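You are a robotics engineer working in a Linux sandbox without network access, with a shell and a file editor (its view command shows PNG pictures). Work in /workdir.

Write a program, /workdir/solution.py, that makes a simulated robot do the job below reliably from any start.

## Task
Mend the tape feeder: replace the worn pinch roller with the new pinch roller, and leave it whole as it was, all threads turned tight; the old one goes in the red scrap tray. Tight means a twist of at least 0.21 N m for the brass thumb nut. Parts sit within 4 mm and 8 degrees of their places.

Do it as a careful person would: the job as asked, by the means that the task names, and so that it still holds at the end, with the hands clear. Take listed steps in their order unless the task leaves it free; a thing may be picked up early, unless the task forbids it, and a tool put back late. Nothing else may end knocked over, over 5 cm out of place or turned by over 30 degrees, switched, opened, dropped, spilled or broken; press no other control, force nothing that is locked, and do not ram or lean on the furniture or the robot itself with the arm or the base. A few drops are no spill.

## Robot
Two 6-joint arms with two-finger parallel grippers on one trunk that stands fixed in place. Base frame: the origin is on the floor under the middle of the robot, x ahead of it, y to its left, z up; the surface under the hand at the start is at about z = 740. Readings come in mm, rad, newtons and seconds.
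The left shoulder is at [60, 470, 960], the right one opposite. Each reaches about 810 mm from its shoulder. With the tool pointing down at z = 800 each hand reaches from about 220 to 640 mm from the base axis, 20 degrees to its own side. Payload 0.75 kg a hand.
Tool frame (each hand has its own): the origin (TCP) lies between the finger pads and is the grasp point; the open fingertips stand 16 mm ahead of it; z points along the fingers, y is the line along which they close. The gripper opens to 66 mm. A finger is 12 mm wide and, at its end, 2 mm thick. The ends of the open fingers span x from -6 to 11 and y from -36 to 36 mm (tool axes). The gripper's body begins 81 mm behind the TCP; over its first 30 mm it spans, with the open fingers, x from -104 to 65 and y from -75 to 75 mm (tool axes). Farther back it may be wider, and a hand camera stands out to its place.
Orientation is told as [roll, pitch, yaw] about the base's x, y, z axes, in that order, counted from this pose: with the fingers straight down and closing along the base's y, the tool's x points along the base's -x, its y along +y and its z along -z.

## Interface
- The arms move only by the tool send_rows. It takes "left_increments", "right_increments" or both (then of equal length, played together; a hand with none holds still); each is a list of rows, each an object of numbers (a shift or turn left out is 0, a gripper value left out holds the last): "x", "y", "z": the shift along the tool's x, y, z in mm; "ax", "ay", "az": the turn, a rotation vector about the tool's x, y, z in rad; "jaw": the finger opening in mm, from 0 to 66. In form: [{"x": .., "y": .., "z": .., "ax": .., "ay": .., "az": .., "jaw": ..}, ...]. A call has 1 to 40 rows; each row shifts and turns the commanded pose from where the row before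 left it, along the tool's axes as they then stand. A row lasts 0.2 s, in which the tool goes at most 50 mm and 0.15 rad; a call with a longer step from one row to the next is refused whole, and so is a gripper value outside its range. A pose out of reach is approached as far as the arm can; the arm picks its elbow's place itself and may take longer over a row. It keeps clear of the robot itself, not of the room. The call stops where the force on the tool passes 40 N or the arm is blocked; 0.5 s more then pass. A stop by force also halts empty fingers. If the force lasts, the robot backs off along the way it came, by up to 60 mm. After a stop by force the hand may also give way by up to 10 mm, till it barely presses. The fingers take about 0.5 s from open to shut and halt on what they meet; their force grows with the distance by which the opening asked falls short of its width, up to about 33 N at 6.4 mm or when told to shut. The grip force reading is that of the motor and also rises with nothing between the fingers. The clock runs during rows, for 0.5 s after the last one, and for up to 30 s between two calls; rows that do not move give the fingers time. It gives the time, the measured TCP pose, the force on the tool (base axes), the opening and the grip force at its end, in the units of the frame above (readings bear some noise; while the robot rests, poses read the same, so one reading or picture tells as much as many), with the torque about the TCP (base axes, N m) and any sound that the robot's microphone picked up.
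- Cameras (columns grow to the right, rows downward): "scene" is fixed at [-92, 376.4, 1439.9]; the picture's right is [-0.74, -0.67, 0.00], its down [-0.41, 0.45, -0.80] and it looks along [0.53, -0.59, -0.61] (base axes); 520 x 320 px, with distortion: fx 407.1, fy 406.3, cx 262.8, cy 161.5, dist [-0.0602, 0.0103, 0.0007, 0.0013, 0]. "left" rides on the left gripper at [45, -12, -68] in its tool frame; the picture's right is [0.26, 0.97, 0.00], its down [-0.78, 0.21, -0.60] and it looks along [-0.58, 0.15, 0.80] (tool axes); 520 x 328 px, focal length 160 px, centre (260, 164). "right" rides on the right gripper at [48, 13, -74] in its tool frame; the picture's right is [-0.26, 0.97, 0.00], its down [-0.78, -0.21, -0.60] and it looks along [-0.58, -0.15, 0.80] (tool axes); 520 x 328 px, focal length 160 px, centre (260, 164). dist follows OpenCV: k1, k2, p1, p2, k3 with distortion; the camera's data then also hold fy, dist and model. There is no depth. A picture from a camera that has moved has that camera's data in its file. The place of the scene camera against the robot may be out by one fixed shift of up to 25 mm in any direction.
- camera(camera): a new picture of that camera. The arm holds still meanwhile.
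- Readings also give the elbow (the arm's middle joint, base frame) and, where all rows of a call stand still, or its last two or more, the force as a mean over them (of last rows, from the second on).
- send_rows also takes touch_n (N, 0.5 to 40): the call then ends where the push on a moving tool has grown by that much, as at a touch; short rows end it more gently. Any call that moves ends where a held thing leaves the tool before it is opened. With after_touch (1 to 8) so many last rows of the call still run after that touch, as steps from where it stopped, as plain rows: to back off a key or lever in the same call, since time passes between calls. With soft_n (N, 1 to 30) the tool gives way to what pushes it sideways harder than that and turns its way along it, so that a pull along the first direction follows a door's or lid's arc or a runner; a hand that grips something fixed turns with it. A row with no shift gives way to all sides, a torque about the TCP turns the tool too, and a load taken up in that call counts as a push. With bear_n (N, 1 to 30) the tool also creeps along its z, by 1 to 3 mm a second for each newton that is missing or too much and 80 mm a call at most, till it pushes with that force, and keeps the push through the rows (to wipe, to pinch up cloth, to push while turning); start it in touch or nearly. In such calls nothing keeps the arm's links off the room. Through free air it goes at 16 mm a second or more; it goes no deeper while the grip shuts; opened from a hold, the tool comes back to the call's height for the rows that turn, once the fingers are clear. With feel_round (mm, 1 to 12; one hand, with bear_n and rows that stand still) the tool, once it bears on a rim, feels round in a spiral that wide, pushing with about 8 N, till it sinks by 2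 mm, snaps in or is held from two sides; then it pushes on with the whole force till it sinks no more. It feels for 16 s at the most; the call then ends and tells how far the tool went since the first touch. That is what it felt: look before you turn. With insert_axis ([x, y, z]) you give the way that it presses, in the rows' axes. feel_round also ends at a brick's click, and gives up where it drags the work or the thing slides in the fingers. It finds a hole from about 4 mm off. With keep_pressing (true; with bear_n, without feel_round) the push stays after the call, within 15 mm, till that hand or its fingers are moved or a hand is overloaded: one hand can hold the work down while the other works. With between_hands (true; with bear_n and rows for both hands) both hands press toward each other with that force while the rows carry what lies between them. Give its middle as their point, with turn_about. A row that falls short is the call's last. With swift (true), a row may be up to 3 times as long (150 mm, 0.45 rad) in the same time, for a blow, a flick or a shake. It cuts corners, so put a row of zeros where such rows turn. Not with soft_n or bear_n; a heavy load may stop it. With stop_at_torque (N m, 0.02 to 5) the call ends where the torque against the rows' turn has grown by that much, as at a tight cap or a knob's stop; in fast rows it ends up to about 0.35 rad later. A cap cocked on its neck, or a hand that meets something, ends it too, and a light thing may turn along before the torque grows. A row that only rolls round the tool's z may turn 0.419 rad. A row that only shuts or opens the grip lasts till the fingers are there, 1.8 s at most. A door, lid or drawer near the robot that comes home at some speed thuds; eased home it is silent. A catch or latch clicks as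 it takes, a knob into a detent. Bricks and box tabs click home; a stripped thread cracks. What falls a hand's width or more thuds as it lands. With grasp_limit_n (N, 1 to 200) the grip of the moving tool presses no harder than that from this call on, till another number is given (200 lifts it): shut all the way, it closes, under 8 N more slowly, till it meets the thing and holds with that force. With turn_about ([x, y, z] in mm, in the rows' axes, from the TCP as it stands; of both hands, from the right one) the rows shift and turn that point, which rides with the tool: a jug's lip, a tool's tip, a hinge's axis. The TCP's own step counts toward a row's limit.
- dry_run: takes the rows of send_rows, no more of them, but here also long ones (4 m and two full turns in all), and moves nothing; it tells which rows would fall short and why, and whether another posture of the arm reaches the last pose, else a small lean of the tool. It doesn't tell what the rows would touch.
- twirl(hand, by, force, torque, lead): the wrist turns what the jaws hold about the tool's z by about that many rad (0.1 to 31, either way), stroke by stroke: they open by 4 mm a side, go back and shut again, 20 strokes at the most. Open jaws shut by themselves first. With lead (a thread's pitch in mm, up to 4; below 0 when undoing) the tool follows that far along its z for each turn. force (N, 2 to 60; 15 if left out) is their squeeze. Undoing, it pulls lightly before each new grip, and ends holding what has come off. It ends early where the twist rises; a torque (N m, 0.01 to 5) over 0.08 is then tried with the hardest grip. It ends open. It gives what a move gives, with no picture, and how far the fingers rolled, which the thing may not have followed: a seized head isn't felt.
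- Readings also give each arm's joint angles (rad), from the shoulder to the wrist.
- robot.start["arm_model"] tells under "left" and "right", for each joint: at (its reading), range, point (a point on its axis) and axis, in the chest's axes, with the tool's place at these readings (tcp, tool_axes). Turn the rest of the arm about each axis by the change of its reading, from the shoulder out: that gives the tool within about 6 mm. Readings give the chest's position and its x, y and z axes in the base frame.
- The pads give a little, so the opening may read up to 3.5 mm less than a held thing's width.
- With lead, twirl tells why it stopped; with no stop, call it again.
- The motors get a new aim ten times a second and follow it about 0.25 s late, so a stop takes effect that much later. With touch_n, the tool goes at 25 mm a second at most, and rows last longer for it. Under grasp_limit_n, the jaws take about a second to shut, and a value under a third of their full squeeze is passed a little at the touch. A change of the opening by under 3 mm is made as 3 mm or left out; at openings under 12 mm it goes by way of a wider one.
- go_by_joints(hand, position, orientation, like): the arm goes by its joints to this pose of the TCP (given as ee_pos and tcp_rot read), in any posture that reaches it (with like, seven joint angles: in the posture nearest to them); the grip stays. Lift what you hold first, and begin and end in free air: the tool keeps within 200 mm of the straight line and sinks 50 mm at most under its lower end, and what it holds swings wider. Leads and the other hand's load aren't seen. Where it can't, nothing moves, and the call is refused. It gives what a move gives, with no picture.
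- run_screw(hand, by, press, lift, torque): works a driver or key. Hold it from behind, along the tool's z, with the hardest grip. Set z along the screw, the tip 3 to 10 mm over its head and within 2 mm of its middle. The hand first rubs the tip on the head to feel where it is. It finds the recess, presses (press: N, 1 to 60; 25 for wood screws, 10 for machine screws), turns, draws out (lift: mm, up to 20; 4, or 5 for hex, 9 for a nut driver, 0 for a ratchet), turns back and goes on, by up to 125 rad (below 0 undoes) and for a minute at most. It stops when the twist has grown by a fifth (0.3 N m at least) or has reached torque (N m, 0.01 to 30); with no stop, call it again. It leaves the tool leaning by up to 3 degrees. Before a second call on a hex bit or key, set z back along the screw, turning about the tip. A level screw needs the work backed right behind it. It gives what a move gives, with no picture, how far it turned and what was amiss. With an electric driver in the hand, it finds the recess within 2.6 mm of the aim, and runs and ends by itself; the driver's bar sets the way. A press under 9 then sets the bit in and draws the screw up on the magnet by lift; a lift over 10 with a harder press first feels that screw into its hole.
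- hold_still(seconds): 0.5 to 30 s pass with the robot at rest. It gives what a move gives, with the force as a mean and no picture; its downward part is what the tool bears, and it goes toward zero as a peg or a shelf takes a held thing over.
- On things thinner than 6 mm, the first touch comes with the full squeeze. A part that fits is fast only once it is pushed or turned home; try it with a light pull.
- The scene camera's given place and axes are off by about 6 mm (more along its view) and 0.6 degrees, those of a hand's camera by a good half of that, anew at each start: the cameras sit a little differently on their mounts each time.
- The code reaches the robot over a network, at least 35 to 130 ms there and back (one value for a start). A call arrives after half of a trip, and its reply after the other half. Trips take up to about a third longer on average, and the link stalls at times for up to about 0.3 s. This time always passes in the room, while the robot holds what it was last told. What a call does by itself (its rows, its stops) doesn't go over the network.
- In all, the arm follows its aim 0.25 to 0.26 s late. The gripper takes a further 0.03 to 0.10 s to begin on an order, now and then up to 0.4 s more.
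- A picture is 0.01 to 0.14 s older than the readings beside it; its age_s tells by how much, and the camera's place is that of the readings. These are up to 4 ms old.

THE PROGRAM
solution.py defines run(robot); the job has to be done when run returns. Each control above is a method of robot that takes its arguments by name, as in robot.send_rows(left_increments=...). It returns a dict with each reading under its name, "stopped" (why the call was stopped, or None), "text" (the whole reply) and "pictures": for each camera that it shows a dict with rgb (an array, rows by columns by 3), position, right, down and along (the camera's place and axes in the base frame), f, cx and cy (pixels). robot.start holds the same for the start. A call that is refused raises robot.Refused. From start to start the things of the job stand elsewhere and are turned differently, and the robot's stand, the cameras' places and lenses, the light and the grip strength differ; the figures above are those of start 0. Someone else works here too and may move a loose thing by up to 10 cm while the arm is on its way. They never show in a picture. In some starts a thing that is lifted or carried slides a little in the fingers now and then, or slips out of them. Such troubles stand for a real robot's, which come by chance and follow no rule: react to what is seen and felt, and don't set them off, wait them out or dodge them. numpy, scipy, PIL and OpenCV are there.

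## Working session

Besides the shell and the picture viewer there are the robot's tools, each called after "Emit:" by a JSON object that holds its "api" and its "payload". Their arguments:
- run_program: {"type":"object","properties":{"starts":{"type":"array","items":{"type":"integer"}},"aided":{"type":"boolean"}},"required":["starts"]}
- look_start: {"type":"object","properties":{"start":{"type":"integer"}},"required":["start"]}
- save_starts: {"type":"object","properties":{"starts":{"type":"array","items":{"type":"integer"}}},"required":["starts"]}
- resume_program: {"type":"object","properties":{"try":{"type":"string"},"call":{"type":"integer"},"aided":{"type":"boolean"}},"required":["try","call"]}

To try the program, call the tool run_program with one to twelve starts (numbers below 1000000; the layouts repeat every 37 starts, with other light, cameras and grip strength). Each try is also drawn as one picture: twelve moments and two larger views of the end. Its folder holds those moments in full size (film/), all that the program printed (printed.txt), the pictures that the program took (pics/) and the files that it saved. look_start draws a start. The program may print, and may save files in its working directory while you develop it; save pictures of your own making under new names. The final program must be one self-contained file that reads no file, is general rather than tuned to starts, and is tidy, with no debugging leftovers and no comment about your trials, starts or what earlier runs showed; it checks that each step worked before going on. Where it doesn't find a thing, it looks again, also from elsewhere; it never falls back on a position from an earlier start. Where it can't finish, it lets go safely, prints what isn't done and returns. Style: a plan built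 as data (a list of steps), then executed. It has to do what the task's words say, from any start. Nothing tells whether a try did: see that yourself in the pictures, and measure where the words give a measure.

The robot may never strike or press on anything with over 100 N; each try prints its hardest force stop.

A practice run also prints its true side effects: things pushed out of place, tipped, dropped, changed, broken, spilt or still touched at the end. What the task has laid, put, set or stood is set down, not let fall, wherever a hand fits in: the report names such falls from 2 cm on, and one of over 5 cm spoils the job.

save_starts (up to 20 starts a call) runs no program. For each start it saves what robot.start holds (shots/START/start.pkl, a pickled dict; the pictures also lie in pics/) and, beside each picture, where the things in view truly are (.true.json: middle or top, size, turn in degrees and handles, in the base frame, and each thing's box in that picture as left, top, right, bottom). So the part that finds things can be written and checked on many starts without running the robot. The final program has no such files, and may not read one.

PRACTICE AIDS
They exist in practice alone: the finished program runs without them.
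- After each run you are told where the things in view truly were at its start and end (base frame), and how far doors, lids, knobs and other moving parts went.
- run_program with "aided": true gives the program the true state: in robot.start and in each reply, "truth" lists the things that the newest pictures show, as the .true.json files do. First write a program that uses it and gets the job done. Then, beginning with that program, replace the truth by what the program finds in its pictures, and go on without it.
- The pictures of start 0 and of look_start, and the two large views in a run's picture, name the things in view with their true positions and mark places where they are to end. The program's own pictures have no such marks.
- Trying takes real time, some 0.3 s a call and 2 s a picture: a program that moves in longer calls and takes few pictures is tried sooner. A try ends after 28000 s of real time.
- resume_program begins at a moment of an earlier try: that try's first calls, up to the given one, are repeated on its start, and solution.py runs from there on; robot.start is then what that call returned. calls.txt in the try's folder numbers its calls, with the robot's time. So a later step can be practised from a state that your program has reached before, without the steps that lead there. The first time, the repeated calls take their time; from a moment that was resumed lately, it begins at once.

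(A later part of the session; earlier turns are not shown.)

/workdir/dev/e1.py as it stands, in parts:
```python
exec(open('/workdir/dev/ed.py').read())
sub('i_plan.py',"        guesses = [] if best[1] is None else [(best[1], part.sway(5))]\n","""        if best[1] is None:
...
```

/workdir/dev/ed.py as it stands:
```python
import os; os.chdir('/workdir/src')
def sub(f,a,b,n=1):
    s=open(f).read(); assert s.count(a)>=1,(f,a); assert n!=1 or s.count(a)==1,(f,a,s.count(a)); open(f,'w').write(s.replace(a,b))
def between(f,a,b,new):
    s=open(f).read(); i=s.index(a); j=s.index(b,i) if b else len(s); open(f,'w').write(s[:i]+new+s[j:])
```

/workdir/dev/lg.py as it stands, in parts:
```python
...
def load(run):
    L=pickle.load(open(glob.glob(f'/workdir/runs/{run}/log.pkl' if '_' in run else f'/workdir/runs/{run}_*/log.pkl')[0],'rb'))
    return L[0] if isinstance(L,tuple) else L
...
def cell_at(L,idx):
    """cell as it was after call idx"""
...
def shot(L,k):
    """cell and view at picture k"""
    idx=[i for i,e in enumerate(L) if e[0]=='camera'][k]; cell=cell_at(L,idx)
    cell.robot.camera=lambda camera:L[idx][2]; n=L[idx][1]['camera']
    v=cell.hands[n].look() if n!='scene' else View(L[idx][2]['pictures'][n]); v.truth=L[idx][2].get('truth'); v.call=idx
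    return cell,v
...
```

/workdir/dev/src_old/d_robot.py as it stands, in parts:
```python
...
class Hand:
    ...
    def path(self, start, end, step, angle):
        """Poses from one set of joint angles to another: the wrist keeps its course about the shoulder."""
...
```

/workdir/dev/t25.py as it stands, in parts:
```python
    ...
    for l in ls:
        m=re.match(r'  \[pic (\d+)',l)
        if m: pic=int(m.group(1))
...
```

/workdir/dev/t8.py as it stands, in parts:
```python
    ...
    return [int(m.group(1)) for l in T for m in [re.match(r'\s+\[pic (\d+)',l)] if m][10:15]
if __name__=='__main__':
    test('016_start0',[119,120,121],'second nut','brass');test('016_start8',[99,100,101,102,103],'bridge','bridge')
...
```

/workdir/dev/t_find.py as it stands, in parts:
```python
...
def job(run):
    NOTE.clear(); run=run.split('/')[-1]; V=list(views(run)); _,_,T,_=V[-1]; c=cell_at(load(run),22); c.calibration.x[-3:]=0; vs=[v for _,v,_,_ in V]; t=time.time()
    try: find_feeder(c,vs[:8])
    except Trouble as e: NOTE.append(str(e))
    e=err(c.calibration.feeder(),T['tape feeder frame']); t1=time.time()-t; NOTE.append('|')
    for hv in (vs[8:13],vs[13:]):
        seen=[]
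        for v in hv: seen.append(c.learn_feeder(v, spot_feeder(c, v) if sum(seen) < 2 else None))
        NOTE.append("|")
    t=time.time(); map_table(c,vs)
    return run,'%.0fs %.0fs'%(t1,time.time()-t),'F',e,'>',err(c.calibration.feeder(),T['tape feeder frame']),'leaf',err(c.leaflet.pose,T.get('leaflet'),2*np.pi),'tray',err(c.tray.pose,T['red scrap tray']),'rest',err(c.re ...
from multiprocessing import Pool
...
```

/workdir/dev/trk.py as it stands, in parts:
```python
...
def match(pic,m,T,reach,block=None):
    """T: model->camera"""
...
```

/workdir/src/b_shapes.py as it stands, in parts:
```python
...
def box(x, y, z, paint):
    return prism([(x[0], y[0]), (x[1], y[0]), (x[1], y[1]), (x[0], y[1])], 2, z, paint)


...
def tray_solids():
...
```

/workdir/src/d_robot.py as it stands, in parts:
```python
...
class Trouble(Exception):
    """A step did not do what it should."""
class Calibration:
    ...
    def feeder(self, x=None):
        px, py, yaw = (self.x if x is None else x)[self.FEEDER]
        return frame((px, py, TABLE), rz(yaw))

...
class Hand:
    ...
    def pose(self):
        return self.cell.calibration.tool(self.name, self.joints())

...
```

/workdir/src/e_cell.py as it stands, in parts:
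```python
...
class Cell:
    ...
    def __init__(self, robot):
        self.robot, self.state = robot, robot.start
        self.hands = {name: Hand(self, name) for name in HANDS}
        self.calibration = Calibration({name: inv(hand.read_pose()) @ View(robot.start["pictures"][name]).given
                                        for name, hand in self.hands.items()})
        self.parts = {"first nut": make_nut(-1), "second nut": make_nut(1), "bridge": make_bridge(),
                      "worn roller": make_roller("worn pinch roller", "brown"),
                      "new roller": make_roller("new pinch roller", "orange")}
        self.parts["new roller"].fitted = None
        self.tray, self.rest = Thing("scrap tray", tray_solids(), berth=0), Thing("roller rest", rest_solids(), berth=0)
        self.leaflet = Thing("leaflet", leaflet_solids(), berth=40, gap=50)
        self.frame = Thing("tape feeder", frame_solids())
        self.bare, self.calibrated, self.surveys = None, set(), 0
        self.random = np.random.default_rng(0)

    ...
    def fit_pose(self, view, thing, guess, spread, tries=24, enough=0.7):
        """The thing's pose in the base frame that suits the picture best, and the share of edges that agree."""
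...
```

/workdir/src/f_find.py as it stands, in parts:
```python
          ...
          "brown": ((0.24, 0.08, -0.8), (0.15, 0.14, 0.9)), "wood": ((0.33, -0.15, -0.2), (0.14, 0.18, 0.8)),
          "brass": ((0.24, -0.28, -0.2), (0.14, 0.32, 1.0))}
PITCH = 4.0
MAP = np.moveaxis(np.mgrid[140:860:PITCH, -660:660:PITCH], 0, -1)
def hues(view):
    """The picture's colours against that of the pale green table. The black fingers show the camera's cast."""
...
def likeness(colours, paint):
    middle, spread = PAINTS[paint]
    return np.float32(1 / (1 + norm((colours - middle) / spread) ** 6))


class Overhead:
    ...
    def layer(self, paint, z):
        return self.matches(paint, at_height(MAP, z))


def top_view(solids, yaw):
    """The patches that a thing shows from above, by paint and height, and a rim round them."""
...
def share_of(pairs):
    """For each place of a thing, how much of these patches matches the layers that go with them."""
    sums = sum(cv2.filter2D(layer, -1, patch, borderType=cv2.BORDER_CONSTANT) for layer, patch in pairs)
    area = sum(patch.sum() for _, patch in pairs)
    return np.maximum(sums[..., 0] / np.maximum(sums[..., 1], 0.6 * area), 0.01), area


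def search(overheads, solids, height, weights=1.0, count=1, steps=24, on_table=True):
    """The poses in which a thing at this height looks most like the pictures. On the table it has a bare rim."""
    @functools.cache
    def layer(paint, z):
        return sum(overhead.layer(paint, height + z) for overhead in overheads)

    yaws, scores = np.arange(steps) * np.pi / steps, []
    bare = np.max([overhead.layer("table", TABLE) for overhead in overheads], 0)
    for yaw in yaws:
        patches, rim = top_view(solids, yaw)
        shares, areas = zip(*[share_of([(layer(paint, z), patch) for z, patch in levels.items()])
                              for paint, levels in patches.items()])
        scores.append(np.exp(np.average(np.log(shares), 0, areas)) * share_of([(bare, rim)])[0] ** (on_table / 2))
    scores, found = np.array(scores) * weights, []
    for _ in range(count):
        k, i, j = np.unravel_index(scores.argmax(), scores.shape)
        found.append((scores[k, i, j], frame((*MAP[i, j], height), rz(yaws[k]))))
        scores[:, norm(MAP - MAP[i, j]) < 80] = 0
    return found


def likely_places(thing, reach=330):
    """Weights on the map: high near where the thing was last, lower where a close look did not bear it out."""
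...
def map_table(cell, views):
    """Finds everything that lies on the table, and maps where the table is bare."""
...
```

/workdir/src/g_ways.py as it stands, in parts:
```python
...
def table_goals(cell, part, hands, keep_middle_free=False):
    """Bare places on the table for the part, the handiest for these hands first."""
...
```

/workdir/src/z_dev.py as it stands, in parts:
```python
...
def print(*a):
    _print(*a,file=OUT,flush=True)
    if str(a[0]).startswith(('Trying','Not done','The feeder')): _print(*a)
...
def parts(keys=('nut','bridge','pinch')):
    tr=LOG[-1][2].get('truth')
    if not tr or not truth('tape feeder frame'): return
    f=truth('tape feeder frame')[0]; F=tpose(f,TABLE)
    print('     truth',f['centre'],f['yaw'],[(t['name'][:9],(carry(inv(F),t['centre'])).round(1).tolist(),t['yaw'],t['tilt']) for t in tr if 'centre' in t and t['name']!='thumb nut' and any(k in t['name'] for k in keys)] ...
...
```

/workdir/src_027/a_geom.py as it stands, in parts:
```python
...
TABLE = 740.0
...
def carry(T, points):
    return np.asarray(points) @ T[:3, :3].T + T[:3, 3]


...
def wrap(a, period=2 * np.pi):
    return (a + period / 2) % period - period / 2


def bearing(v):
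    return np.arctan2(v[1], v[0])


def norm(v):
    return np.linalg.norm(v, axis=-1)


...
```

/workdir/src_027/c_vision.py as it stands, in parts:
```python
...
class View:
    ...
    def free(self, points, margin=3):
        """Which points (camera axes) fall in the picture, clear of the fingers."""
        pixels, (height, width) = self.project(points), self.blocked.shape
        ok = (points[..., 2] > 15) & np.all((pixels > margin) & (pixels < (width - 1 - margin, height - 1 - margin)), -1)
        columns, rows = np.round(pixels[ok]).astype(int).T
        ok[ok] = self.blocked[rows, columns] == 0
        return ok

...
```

View /workdir/v/a.png

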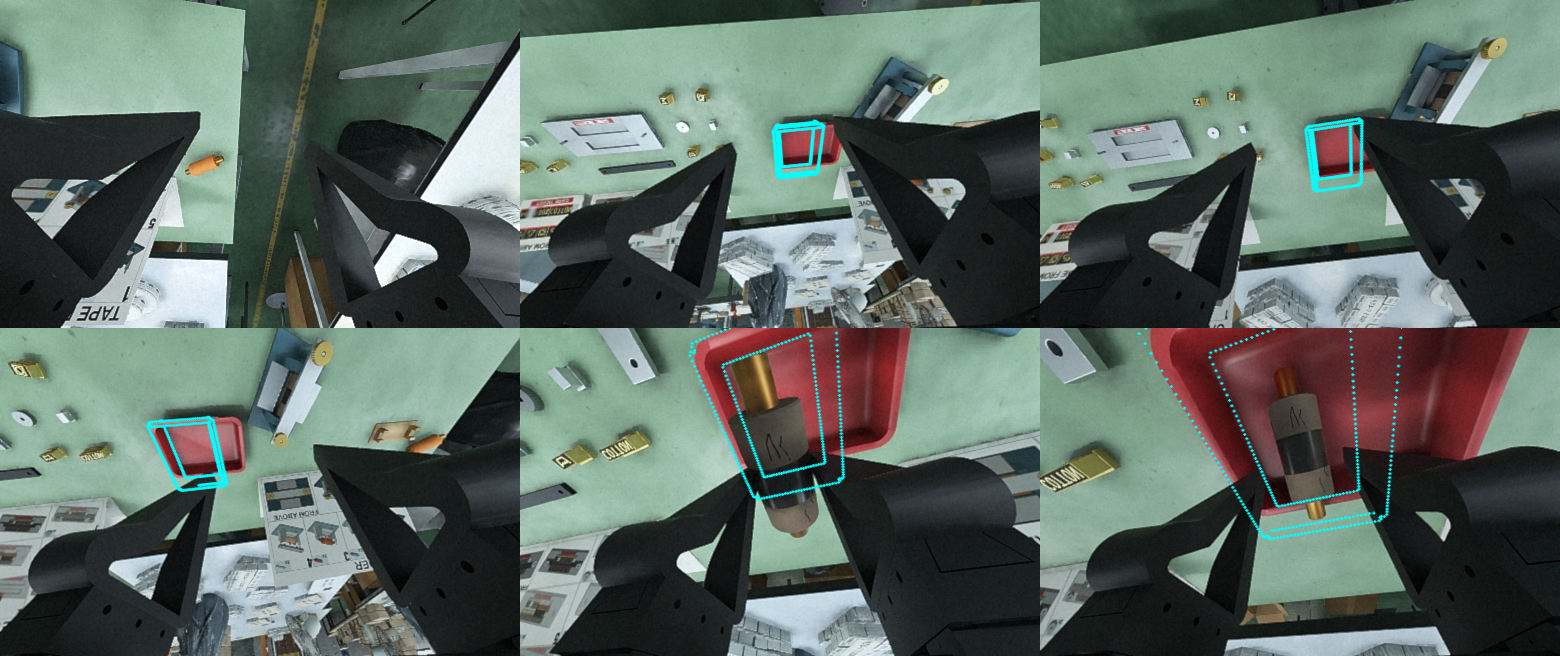

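```bash
cd /workdir/dev; sed -n '575,698p' ../runs/029_start1016/out.txt | grep -v -E "nudge|  step " | sed -E "s/truth .*\('pressure ', (\[[^]]*\], [-0-9.]+, [0-9]+).*/truth bridge \1/" | cut -c1-170 | head -80
```

```text
     grip True [-18.5  -0.3   9.8] z axis [-0.12  0.   -0.99]
  settle l t 626.8 inF [-19.5   1.1 128.2] miss [0.9 0.1 0.8] [ 0.1 -0.2  0.1] lag [  2 -24   2   6  -7  -1] q6 -0.54 F [2.2, -1.1, -1.4] [0.06, 0.1, -0.01] jaw 27.4 32.8
  [pic 79 call 414 left]
     truth bridge [1.5, 1.7, 115.0], -76.0, 0
     fit 14 share 0.84 [ 0.   0.3 -0.3] [ 0.  -0.1  0.1]
     fit 5 share 0.84 [-0.   0.  -0.1] [ 0.2 -0.1 -0. ]
     grip True [-18.5  -0.3   9.9] z axis [-0.12 -0.   -0.99]
  settle l t 631.1 inF [-19.7   0.7 123.4] miss [0.5 0.2 0.3] [ 0.  -0.3 -0.1] lag [  1 -40 -13   6   2  -2] q6 -0.55 F [2.3, -1.3, -5.3] [0.0, -0.05, -0.03] jaw 27.4 33.
  lower l t 634.3 inF [-18.8   1.5 120.1] miss [ 1.4 -0.5 23.5] [-0.1 -0.4  0. ] lag [-3 -2  2  6 -5 -8] q6 -0.54 F [1.4, -1.7, 9.6] [0.33, 0.25, -0.03] jaw 27.4 33.4
  settle l t 637.1 inF [-19.8   0.6 127.2] miss [ 0.3  0.3 -0.4] [ 0.3  0.1 -0.1] lag [ -3 -45  -8   4  -7  -1] q6 -0.54 F [-1.8, 1.3, -6.7] [-0.12, -0.14, 0.04] jaw 27.4
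  [pic 80 call 426 left]
     truth bridge [0.2, 1.0, 114.0], -76.0, 0
     fit 14 share 0.69 [ 0.5 -0.  -0.6] [ 0.1 -0.1  0. ]
     fit 5 share 0.84 [-0. -0. -0.] [ 0.2  0.1 -0. ]
     grip True [-18.5  -0.3   9.9] z axis [-0.12 -0.01 -0.99]
  settle l t 639.8 inF [-19.8   0.3 123. ] miss [-0.   0.2 -0.1] [0.  0.1 0.1] lag [ -2 -24 -11   0  -1  -5] q6 -0.55 F [-4.0, 1.8, -3.1] [0.01, -0.08, -0.01] jaw 27.4 32
  lower l t 642.6 inF [-19.4   0.8 119.9] miss [ 0.6 -0.  23.3] [ 0.   0.1 -0.3] lag [  3  -4   6  -2 -15   9] q6 -0.56 F [-0.1, 2.7, 7.4] [0.02, 0.15, 0.0] jaw 27.4 33.3
  settle l t 645.5 inF [-20.4   0.6 127. ] miss [ 0.2  0.9 -0.5] [0.3 0.  0.2] lag [  0 -43  -6   4  -6  -3] q6 -0.55 F [1.7, -1.6, -3.7] [0.03, 0.06, -0.01] jaw 27.4 32.
  [pic 81 call 436 left]
     truth bridge [0.2, 1.0, 114.0], -76.0, 0
     fit 14 share 0.76 [ 0.1 -0.1 -0.2] [-0.  -0.1  0.2]
     fit 5 share 0.84 [0.  0.1 0.1] [ 0.6 -0.2  0.1]
     grip True [-18.5  -0.2   9.8] z axis [-0.12 -0.02 -0.99]
  settle l t 650.6 inF [-18.2   0.3 123.8] miss [ 0.2 -0.3  0.8] [-0.  -0.1 -0.2] lag [ -2 -43  -9   2  -4   1] q6 -0.56 F [1.4, -1.5, -4.1] [0.17, 0.05, -0.04] jaw 27.4 
  lower l t 654.2 inF [-18.3   0.8 120.3] miss [ 0.7 -0.1 23.7] [-0.1 -0.3  0. ] lag [-2  3  0  5 -8 -2] q6 -0.56 F [-0.2, 2.0, 9.5] [0.32, 0.25, -0.07] jaw 27.4 32.7
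  settle l t 657.1 inF [-20.1  -0.3 127.2] miss [-0.6  0.4 -0.3] [ 0.1  0.  -0.1] lag [ -3  -6 -13   1  -3   1] q6 -0.56 F [-3.0, 2.6, 0.4] [0.18, 0.12, -0.05] jaw 27.4 3
  [pic 82 call 450 left]
     truth bridge [1.0, -0.2, 114.0], -76.0, 1
     fit 14 share 0.76 [ 0.2  0.2 -0.1] [ 0.2 -0.1 -0.1]
     fit 5 share 0.86 [-0. -0. -0.] [0.1 0.1 0. ]
     grip True [-18.5  -0.2   9.8] z axis [-0.12 -0.02 -0.99]
  settle l t 662.1 inF [-20.5  -0.  123. ] miss [-0.2 -0.2  0. ] [ 0.1 -0.1 -0.1] lag [ -4 -24 -11   6   0  -6] q6 -0.56 F [-2.3, 2.0, -4.3] [-0.03, -0.12, 0.02] jaw 27.4
  lower l t 664.9 inF [-19.8   0.4 119.5] miss [ 0.3 -0.7 23. ] [-0.1  0.1 -0. ] lag [ -1  -2   5  -4 -11   5] q6 -0.57 F [-0.3, 1.5, 8.6] [0.12, 0.17, -0.04] jaw 27.4 33
  settle l t 668.6 inF [-20.3   0.4 126.7] miss [-0.   0.7 -0.8] [0.1 0.1 0.1] lag [  2  -7 -14   2  -4  -2] q6 -0.56 F [-3.7, 4.1, -0.1] [0.16, 0.13, -0.04] jaw 27.4 32.
  [pic 83 call 464 left]
     truth bridge [0.2, 1.0, 114.0], -76.0, 1
     fit 14 share 0.78 [ 0.2  0.1 -0.2] [ 0.2 -0.1  0. ]
     fit 5 share 0.86 [-0.  0. -0.] [ 0.3 -0.1  0. ]
     grip True [-18.5  -0.2   9.8] z axis [-0.12 -0.02 -0.99]
  settle l t 669.6 inF [-19.4   1.2 123.9] miss [-0.  -0.2  0.9] [ 0.1 -0.3 -0. ] lag [ -5  -3 -14  10  -2 -11] q6 -0.57 F [-3.6, 4.7, -0.2] [0.16, 0.13, -0.02] jaw 27.4 
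  lower l t 672.4 inF [-19.    1.7 120. ] miss [ 0.5 -0.4 23.4] [-0.2 -0.1 -0.2] lag [-1 -1  1  1 -4 -1] q6 -0.58 F [3.4, -2.3, 14.3] [0.36, 0.2, -0.05] jaw 27.4 32.7
  settle l t 674.5 inF [-20.    0.6 127.5] miss [ 0.2  0.6 -0.1] [-0.3 -0.  -0.2] lag [  4 -40 -17  -5   7  12] q6 -0.58 F [-0.2, 0.6, -5.1] [-0.11, -0.09, 0.0] jaw 27.4 
  [pic 84 call 471 left]
     truth bridge [1.2, 0.7, 114.0], -77.0, 1
     fit 14 share 0.75 [ 0.1 -0.1 -0.2] [ 0.1 -0.1  0. ]
     fit 5 share 0.86 [ 0.  -0.   0.1] [-0.4  0.1  0. ]
     grip True [-18.5  -0.2   9.8] z axis [-0.12 -0.02 -0.99]
  settle l t 676.4 inF [-19.7  -0.7 122.4] miss [-0.   0.1 -0.5] [-0.   0.1  0.2] lag [  2 -43   1   0  -4   0] q6 -0.56 F [6.9, -5.9, -2.6] [0.16, 0.14, -0.07] jaw 27.4 
  lower l t 679.0 inF [-19.5  -0.3 120. ] miss [ 0.4  0.1 23.5] [-0.1 -0.1 -0. ] lag [  2   1   4   0 -11   2] q6 -0.56 F [-0.2, 1.9, 10.9] [0.21, 0.22, 0.03] jaw 27.4 33
  settle l t 681.9 inF [-20.5   0.  127.1] miss [-0.5  0.8 -0.3] [ 0.1  0.2 -0.1] lag [ -1  -5 -15  -2   2   2] q6 -0.57 F [-6.6, 5.8, -0.7] [-0.07, -0.07, 0.03] jaw 27.4
  [pic 85 call 480 left]
     truth bridge [0.0, 0.0, 114.0], -77.0, 1
     fit 14 share 0.81 [-0.1 -0.  -0.7] [ 0.1 -0.1 -0.1]
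     fit 5 share 0.87 [-0. -0. -0.] [ 0.  -0.1 -0. ]
     grip True [-18.5  -0.2   9.8] z axis [-0.12 -0.02 -0.99]
  settle l t 685.4 inF [-19.6   0.5 122.2] miss [ 0.2  0.1 -0.7] [-0.1  0.   0. ] lag [  3 -43  -7  -1   1   0] q6 -0.57 F [4.0, -4.2, -4.1] [0.19, 0.14, -0.09] jaw 27.4 
  lower l t 687.4 inF [-19.    0.9 120.2] miss [ 0.7 -0.4 23.7] [-0.1 -0.2  0. ] lag [ 2 -3  4  5 -8 -2] q6 -0.56 F [1.5, 0.0, 9.3] [0.32, 0.2, 0.0] jaw 27.4 33.0
Trying to put the pressure bridge back: the pressure bridge does not go into its place.
==== MARK 7 recover 487 call 487 t 688.6
Trying to put the pressure bridge back: the pressure bridge cannot be put in its place as it is held.
==== MARK 7 recover 487 call 487 t 688.6
```

```bash
cd /workdir/dev; cat > t27.py <<'E'
from lg import *
L,M=pickle.load(open('/workdir/runs/029_start1016/log.pkl','rb'))
print({k:v[0] for k,v in M.items()})
c=cell_at(L,486); c.bare=M['7 recover 487'][1]['bare']; h=c.hands['left']; p=h.held
g=table_goals(c,p,['left'],True); print(len(g),[(round(a,2),*T[:2,3],round(np.degrees(bearing(T[:,0])))) for a,T in g[:8]])
ims=[cv2.resize(np.uint8(M[k][1]['bare'])[::-1,::-1]*255,None,fx=2,fy=2,interpolation=0) for k in ('1','7')]
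top=np.dstack([np.hstack(ims)]*3)
pics=[i for i,e in enumerate(L) if e[0]=='camera']
vs=[shot(L,k)[1].rgb for k in (0,2,5)]
bot=np.hstack(vs); top=cv2.copyMakeBorder(top,0,0,0,bot.shape[1]-top.shape[1],0)
cv2.imwrite('/workdir/v/a.png',np.vstack([top,bot])[...,::-1])
E
python3 t27.py; grep -E "MAP|bare" ../runs/029_start1016/out.txt | cut -c1-330
```

```text
{'0': 0, '1': 68, '2': 68, '3': 148, '4': 226, '5': 258, '6': 291, '6 recover 299': 299, '7': 392, '7 recover 487': 487}
400 [(np.float64(0.0), np.float64(310.0), np.float64(-270.0), 60), (np.float64(0.29), np.float64(355.0), np.float64(-270.0), 0), (np.float64(0.44), np.float64(340.0), np.float64(-270.0), 90), (np.float64(0.44), np.float64(400.0), np.float64(-255.0), 150), (np.float64(0.55), np.float64(310.0), np.float64(-285.0), 60), (np.float64(0.57), np.float64(385.0), np.float64(-255.0), 150), (np.float64(0.59), np.float64(370.0), np.float64(-270.0), 0), (np.float64(0.61), np.float64(325.0), np.float64(-285.0), 60)]
  MAP {'first nut': (329, 182, 843, -77), 'second nut': (360, 45, 843, -77), 'bridge': (344, 113, 832, -77), 'worn roller': (344, 113, 806, -77), 'new roller': (496, 72, 758, 0), 'tray': (444, -124, 740, 142), 'rest': (536, 300, 740, 90), 'leaflet': (788, 0, 740, -90), 'frame': (344, 113, 740, -77)}
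     bare True (325, 300, 746, 22)
     bare True (475, 165, 746, -45)
     bare True (280, -105, 757, -90)
  MAP {'first nut': (328, 300, 746, 0), 'second nut': (480, 164, 746, 0), 'bridge': (284, -112, 757, 90), 'worn roller': (448, -112, 763, -34), 'new roller': (528, 16, 758, 105), 'tray': (444, -116, 740, 142), 'rest': (536, 300, 740, 90), 'leaflet': (788, 0, 740, -90), 'frame': (343, 117, 740, -77)}
```

View /workdir/v/a.png

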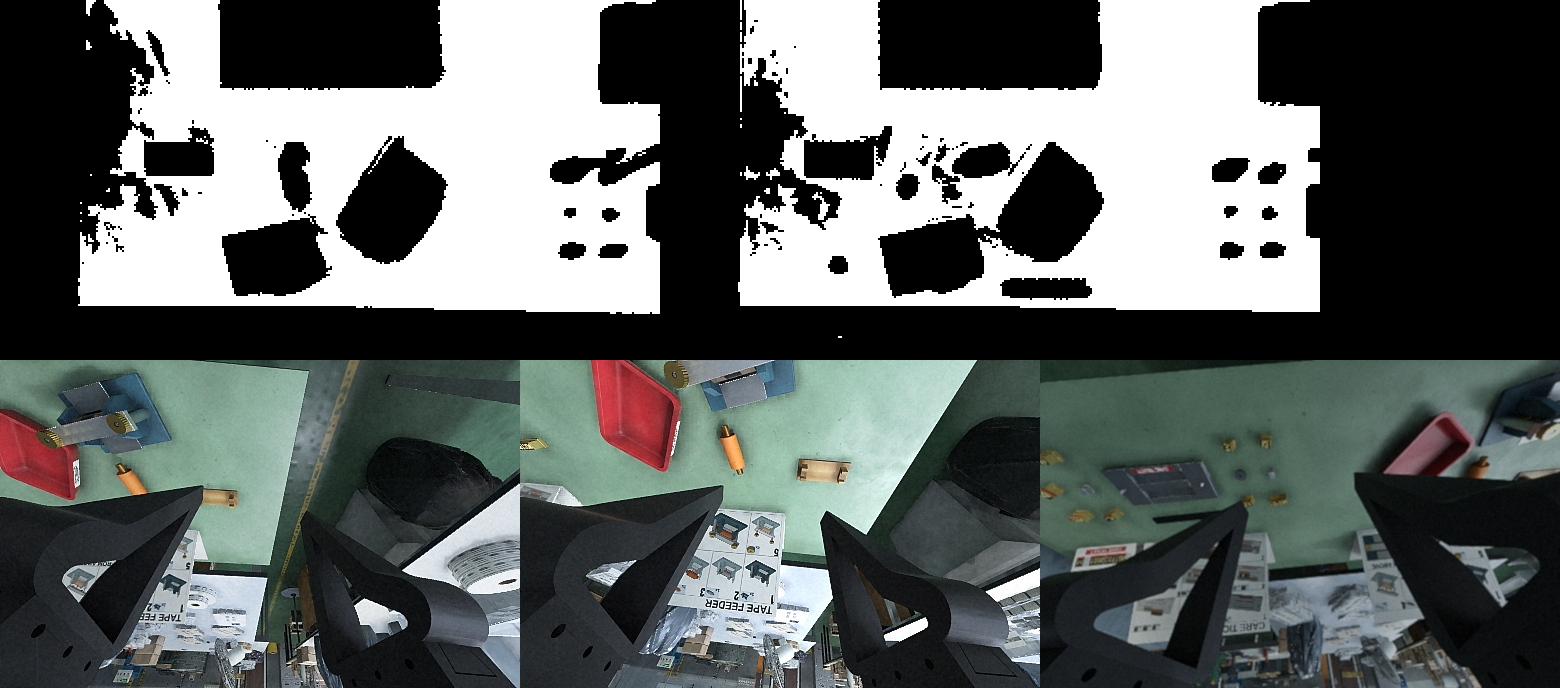

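```bash
cd /workdir/dev; cat t18.py; cat > t28.py <<'E'
from lg import *
L=load('029_start1016')
for k,pts in ((0,[(180,40),(230,90),(260,60),(200,110),(280,30)]),(2,[(300,60),(360,40),(340,110),(380,70),(180,100)])):
    c,v=shot(L,k); H=hues(v)
    for x,y in pts: print(k,x,y,H[y-2:y+3,x-2:x+3].mean((0,1)).round(2).tolist(),v.rgb[y,x])
E
python3 t28.py
```

```text
from lg import *
import lg
_s=search
def s2(o,solids,*a,**k):
    r=_s(o,solids,*a,**k); print('  search',solids[0].paint,[('%.2f'%s,T[:2,3].round()) for s,T in r]); return r
lg.search=s2
L=load('020_start19'); V=[shot(L,k) for k in range(10)]; c=V[-1][0]; vs=[v for _,v in V]
find_feeder(c,vs); print(c.calibration.feeder()[:2,3],np.degrees(c.calibration.x[-1]))
for v in vs: print(c.learn_feeder(v),end=' ')
map_table(c,vs)
print([(t['name'],t['centre'],t['yaw']) for t in L[0][2]['truth'] if 'centre' in t])
im=np.uint8(np.dstack([c.bare[::-1,::-1]*200+30]*3))
ov=[Overhead(c,v) for v in vs]
def pm(p,z): l=sum(o.layer(p,TABLE+z) for o in ov); return np.uint8(np.dstack([(l[...,0]/np.maximum(l[...,1],1))[::-1,::-1]*255]*3))
montage([im,pm('blue',11),pm('white',95),pm('brass',105),pm('paper',0),pm('wood',6)],3,scale=1.5)
for p in c.parts.values():
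    try: print(p.name,[(round(g[0],2),g[1][:2,3]) for g in table_goals(c,p,['left'],True)[:3]],len(table_goals(c,p,['left'],True)))
    except Trouble as e: print(e)
0 180 40 [-0.009999999776482582, -0.009999999776482582, 0.029999999329447746] [136 169 149]
0 230 90 [-0.009999999776482582, -0.0, 0.05000000074505806] [135 171 155]
0 260 60 [0.009999999776482582, 0.019999999552965164, 0.10000000149011612] [142 179 160]
0 200 110 [-0.009999999776482582, -0.009999999776482582, 0.03999999910593033] [140 174 154]
0 280 30 [0.019999999552965164, 0.029999999329447746, 0.10999999940395355] [145 179 160]
2 300 60 [0.009999999776482582, 0.019999999552965164, 0.10999999940395355] [157 193 175]
2 360 40 [0.029999999329447746, 0.03999999910593033, 0.18000000715255737] [169 206 192]
2 340 110 [0.05000000074505806, 0.05999999865889549, 0.23000000417232513] [180 214 203]
2 380 70 [0.05999999865889549, 0.07000000029802322, 0.23000000417232513] [179 209 199]
2 180 100 [0.0, -0.009999999776482582, 0.0] [137 171 150]
```

```bash
cd /workdir; python3 - <<'E'
exec(open('/workdir/dev/ed.py').read())
sub('f_find.py','''          "brass": ((0.24, -0.28, -0.2), (0.14, 0.32, 1.0))}''','''          "brass": ((0.24, -0.28, -0.2), (0.14, 0.32, 1.0)), "glare": ((0.07, 0.08, 0.27), (0.05, 0.05, 0.18))}''')
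sub('f_find.py','''    return np.float32(1 / (1 + norm((colours - middle) / spread) ** 6))
''','''    alike = np.float32(1 / (1 + norm((colours - middle) / spread) ** 6))
    return np.maximum(alike, likeness(colours, "glare")) if paint == "table" else alike
''')
sub('f_find.py','''        scores[:, norm(MAP - MAP[i, j]) < 80] = 0
''','''        scores[np.ix_(abs(wrap(yaws - yaws[k], np.pi)) < 0.5)[0][:, None], *np.nonzero(norm(MAP - MAP[i, j]) < 50)] = 0
''')
E
cd dev; cat > t29.py <<'E'
from lg import *
import re,lg,sys
def cases(pats):
    for d in sorted(sum([glob.glob('/workdir/runs/'+p) for p in pats],[])):
        run=d.split('/')[-1]; L=load(run); ls=open(d+'/out.txt').read().split('\n'); pics=[]
        cams=[i for i,e in enumerate(L) if e[0]=='camera']
        for l in ls:
            if l.startswith('==== MARK'): pics=[]; mk=l[10:].split(' call')[0]
            m=re.match(r'  \[pic (\d+)',l)
            if m: pics.append(int(m.group(1)))
            if l.startswith('  MAP'):
                last=cams[pics[-1]]; vs=[shot(L,k)[1] for k in pics]; vs=[v for v in vs if v.opening>60]
                c=cell_at(L,last-1); c.calibration.x=cell_at(L,last).calibration.x
                if mk!='0': c.bare=np.ones(MAP.shape[:2],bool)
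                truth={}
                for v in vs:
                    for t in v.truth or []:
                        if 'centre' in t: truth[t['name']]=t
                yield run+' '+mk,c,vs,truth
NAMES={'scrap tray':'red scrap tray','roller rest':'roller rest','new pinch roller':'new pinch roller','worn pinch roller':'worn pinch roller','pressure bridge':'pressure bridge'}
def err(c,T,t,truth):
    f=truth['tape feeder frame']; off=c.calibration.feeder()[:2,3]-f['centre'][:2]
    return norm(T[:2,3]-off-t['centre'][:2]),abs(np.degrees(wrap(bearing(T[:,0])-np.radians(t['yaw']),np.pi)))
def edges(c,ovs,thing,pose):
    good=[(norm(carry(o.into_camera,pose[:3,3])),k) for k,o in enumerate(ovs) if o.view.free(carry(o.into_camera@pose,thing.model.points)).mean()>.7]
    sh=[c.fit_pose(ovs[k].view,thing,pose,[3,3,1,.01,.01,.04],3,.7)[1] for _,k in sorted(good)[:4]]
    return np.mean(sorted(sh)[-2:]) if sh else np.nan
if __name__=='__main__':
    rows=[]
    for name,c,vs,truth in cases(sys.argv[2:]):
        def fl(ovs,thing,needed):
            found=search(ovs,thing.solids,TABLE+thing.foot,likely_places(thing),3)
            t=truth.get(NAMES.get(thing.name))
            if t:
                r=[(s,edges(c,ovs,thing,T) if s>.6*found[0][0] else np.nan,*err(c,T,t,truth)) for s,T in found]; rows.append((name,thing.name,r))
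                ok=[T for (s,T),x in zip(found,r) if x[2]<18 and x[3]<20]
                thing.pose=ok[0] if ok else None
            elif found[0][0]>needed: thing.pose=found[0][1]
        lg.find_loose=fl; lg.map_table(c,vs)
    pickle.dump(rows,open(sys.argv[1],'wb'))
E
(time python3 t29.py /tmp/r1.pkl '029_*' > /tmp/o1 2>&1 &) ; time python3 t29.py /tmp/r2.pkl '027_*' 2>&1 | tail -5; cat /tmp/o1
```

```text
real	8m33.925s
user	6m33.538s
sys	0m3.376s
```

```bash
cd /workdir/dev; sleep 100; cat /tmp/o1; cat > t30.py <<'E'
import pickle,numpy as np,os
rows=sum([pickle.load(open(f,'rb')) for f in ('/tmp/r1.pkl','/tmp/r2.pkl') if os.path.exists(f)],[])
for n in sorted({r[1] for r in rows}):
    R=[r for r in rows if r[1]==n]; good=[x for r in R for x in r[2] if x[2]<18 and x[3]<20]; bad=[x for r in R for x in r[2] if not(x[2]<18 and x[3]<20) and x[1]==x[1]]
    q=lambda v:np.nanpercentile(v,[0,10,50,90,100]).round(2) if len(v) else None
    print(n,len(R),'good colour',q([x[0] for x in good]),'edge',q([x[1] for x in good]),'nan',sum(x[1]!=x[1] for x in good),'| bad edge',q([x[1] for x in bad]),'err',q([x[2] for x in good]))
    for r in R:
        x=r[2][0]
        if not(x[2]<18 and x[3]<20) and x[0]>.3: print('    ',r[0],['%.2f %.2f %.0f %.0f'%x for x in r[2]])
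E
python3 t30.py
```

```text
new pinch roller 49 good colour [0.29 0.46 0.59 0.68 0.71] edge [0.18 0.45 0.64 0.77 0.84] nan 0 | bad edge [0.09 0.11 0.14 0.19 0.25] err [ 0.76  1.67  3.75  6.95 11.75]
     027_start28 4 recover 301 ['0.60 nan 28 88', '0.60 0.67 2 2', '0.57 nan 7 32']
     027_start28 6 recover 475 ['0.58 nan 29 70', '0.58 0.43 8 2', '0.56 nan 18 39']
pressure bridge 23 good colour [0.55 0.62 0.82 0.93 0.96] edge [0.27 0.47 0.64 0.73 0.78] nan 0 | bad edge [0.04 0.24 0.42 0.47 0.56] err [ 1.4   1.4   2.55  6.21 12.57]
roller rest 52 good colour [0.51 0.7  0.82 0.89 0.91] edge [0.29 0.38 0.5  0.62 0.68] nan 0 | bad edge [0.07 0.11 0.14 0.16 0.2 ] err [0.35 0.35 2.68 4.42 9.53]
scrap tray 52 good colour [0.54 0.62 0.7  0.81 0.86] edge [0.18 0.22 0.36 0.46 0.54] nan 0 | bad edge [0.09 0.1  0.18 0.28 0.34] err [ 1.34  3.73  6.28 10.7  15.49]
     029_start1034 0 ['0.72 0.28 35 90', '0.72 0.43 7 0', '0.70 0.11 18 30']
     029_start1034 2 recover 139 ['0.71 0.32 35 90', '0.70 0.44 6 0', '0.68 0.11 21 30']
     029_start1034 2 recover 199 ['0.73 0.25 35 90', '0.72 0.44 7 0', '0.68 0.11 9 30']
     029_start35 0 ['0.70 0.27 36 90', '0.70 0.31 6 0', '0.69 0.10 19 30']
     027_start19 0 ['0.72 0.14 33 7', '0.69 0.12 33 38', '0.67 0.11 24 23']
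     027_start26 0 ['0.63 0.23 36 90', '0.62 0.34 6 0', '0.60 0.09 45 60']
     027_start27 0 ['0.77 0.24 26 0', '0.73 0.10 24 30', '0.72 0.22 41 90']
worn pinch roller 11 good colour [0.61 0.63 0.71 0.72 0.72] edge [0.64 0.64 0.65 0.65 0.65] nan 0 | bad edge [0.13 0.14 0.18 0.21 0.21] err [1.33 1.99 4.66 6.09 6.44]
```

```bash
cd /workdir; python3 - <<'E'
exec(open('/workdir/dev/ed.py').read())
sub('f_find.py','''        scores[np.ix_(abs(wrap(yaws - yaws[k], np.pi)) < 0.5)[0][:, None], *np.nonzero(norm(MAP - MAP[i, j]) < 50)] = 0
''','''        scores[(abs(wrap(yaws - yaws[k], np.pi)) < 0.7)[:, None, None] & (norm(MAP - MAP[i, j]) < 60)] = 0
''')
E
cd dev; cat > t31.py <<'E'
from t29 import *
import os
if not os.path.exists('/tmp/tray.pkl'):
    data=[]
    for name,c,vs,truth in cases(['029_*','027_*','020_*']):
        if 'red scrap tray' not in truth or (not name.endswith(' 0') and len(data)%3): 
            data.append(None); continue
        def fl(ovs,thing,needed):
            if thing is c.tray:
                t=truth['red scrap tray']; f=truth['tape feeder frame']
                L={(p,z):sum(o.layer(p,TABLE+z) for o in ovs) for p,z in (('red',0),('red',5),('red',20),('red',35))}
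                data.append((name,L,np.max([o.layer('table',TABLE) for o in ovs],0),np.max([o.layer('table',TABLE+35) for o in ovs],0),np.array(t['centre'][:2])+c.calibration.feeder()[:2,3]-f['centre'][:2],np.radians(t['yaw'])))
                raise Trouble()
        lg.find_loose=fl
        try: lg.map_table(c,vs)
        except Trouble: pass
    pickle.dump([d for d in data if d],open('/tmp/tray.pkl','wb'))
data=pickle.load(open('/tmp/tray.pkl','rb')); print(len(data))
yaws=np.arange(24)*np.pi/24
def tv(solids): return [top_view(solids,y) for y in yaws]
lid=tv([box((-90,90),(-65,65),(34,36),'red')]); floor=tv([box((-77,77),(-52,52),(0,2),'red')]); old=tv(tray_solids())
def ev(f):
    out=[]
    for name,L,bare,bare35,p,yaw in data:
        S=np.array([f(L,bare,bare35,k) for k in range(24)]); k,i,j=np.unravel_index(S.argmax(),S.shape)
        wrong=S[abs(wrap(yaws-yaw,np.pi))>.7].max()
        out.append((norm(MAP[i,j]-p),abs(np.degrees(wrap(yaws[k]-yaw,np.pi))),S.max(),wrong/S.max()))
    out=np.array(out); return 'err',np.percentile(out[:,0],[50,90,100]),'yaw bad',(out[:,1]>15).sum(),'score',np.percentile(out[:,2],[0,50]),'wrong ratio',np.percentile(out[:,3],[50,90,100])
def pairs(L,tvk): return [(L['red',z],p) for z,p in tvk[0]['red'].items()]
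print('old',*ev(lambda L,b,b35,k: share_of(pairs(L,old[k]))[0]*share_of([(b,old[k][1])])[0]**.5))
print('lid',*ev(lambda L,b,b35,k: share_of(pairs(L,lid[k]))[0]*share_of([(b,old[k][1])])[0]**.5))
print('lid+floor',*ev(lambda L,b,b35,k: share_of(pairs(L,lid[k])+pairs(L,floor[k]))[0]*share_of([(b,old[k][1])])[0]**.5))
print('lid+floor norim',*ev(lambda L,b,b35,k: share_of(pairs(L,lid[k])+pairs(L,floor[k]))[0]))
print('lid+floor rim.2',*ev(lambda L,b,b35,k: share_of(pairs(L,lid[k])+pairs(L,floor[k]))[0]*share_of([(b,old[k][1])])[0]**.2))
print('lid rim35',*ev(lambda L,b,b35,k: share_of(pairs(L,lid[k]))[0]*share_of([(b35,old[k][1])])[0]**.5))
print('lid+floor rimmax',*ev(lambda L,b,b35,k: share_of(pairs(L,lid[k])+pairs(L,floor[k]))[0]*share_of([(np.maximum(b,b35),old[k][1])])[0]**.5))
E
time python3 t31.py
```

```text
Still running in the background as job /tmp/bash_jobs.1000/7092db7b24e0 (pid 9879).
```

```bash
J=/tmp/bash_jobs.1000/7092db7b24e0; cat $J/rc $J/stdout $J/stderr 2>/dev/null | tail -20; ps aux | grep -c "[t]31.py"; ls -la /tmp/tray.pkl
```

```text
0
50
old err [ 7.43 32.97 35.88] yaw bad 6 score [0.54 0.73] wrong ratio [0.94 1.   1.  ]
lid err [10.07 13.94 18.46] yaw bad 0 score [0.57 0.74] wrong ratio [0.89 0.93 0.96]
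lid+floor err [ 9.42 14.53 38.3 ] yaw bad 2 score [0.56 0.74] wrong ratio [0.93 0.97 1.  ]
lid+floor norim err [ 5.99  9.19 12.34] yaw bad 0 score [0.72 0.93] wrong ratio [0.92 0.94 0.97]
lid+floor rim.2 err [ 7.03 11.36 15.49] yaw bad 0 score [0.63 0.84] wrong ratio [0.92 0.94 0.99]
lid rim35 err [ 3.66  8.54 14.51] yaw bad 0 score [0.59 0.76] wrong ratio [0.89 0.93 0.96]
lid+floor rimmax err [ 5.    9.34 11.  ] yaw bad 0 score [0.6  0.83] wrong ratio [0.87 0.91 0.94]

real	10m52.895s
user	9m44.366s
sys	0m6.620s
0
-rw-r--r-- 1 agent agent 142580059 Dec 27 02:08 /tmp/tray.pkl
```

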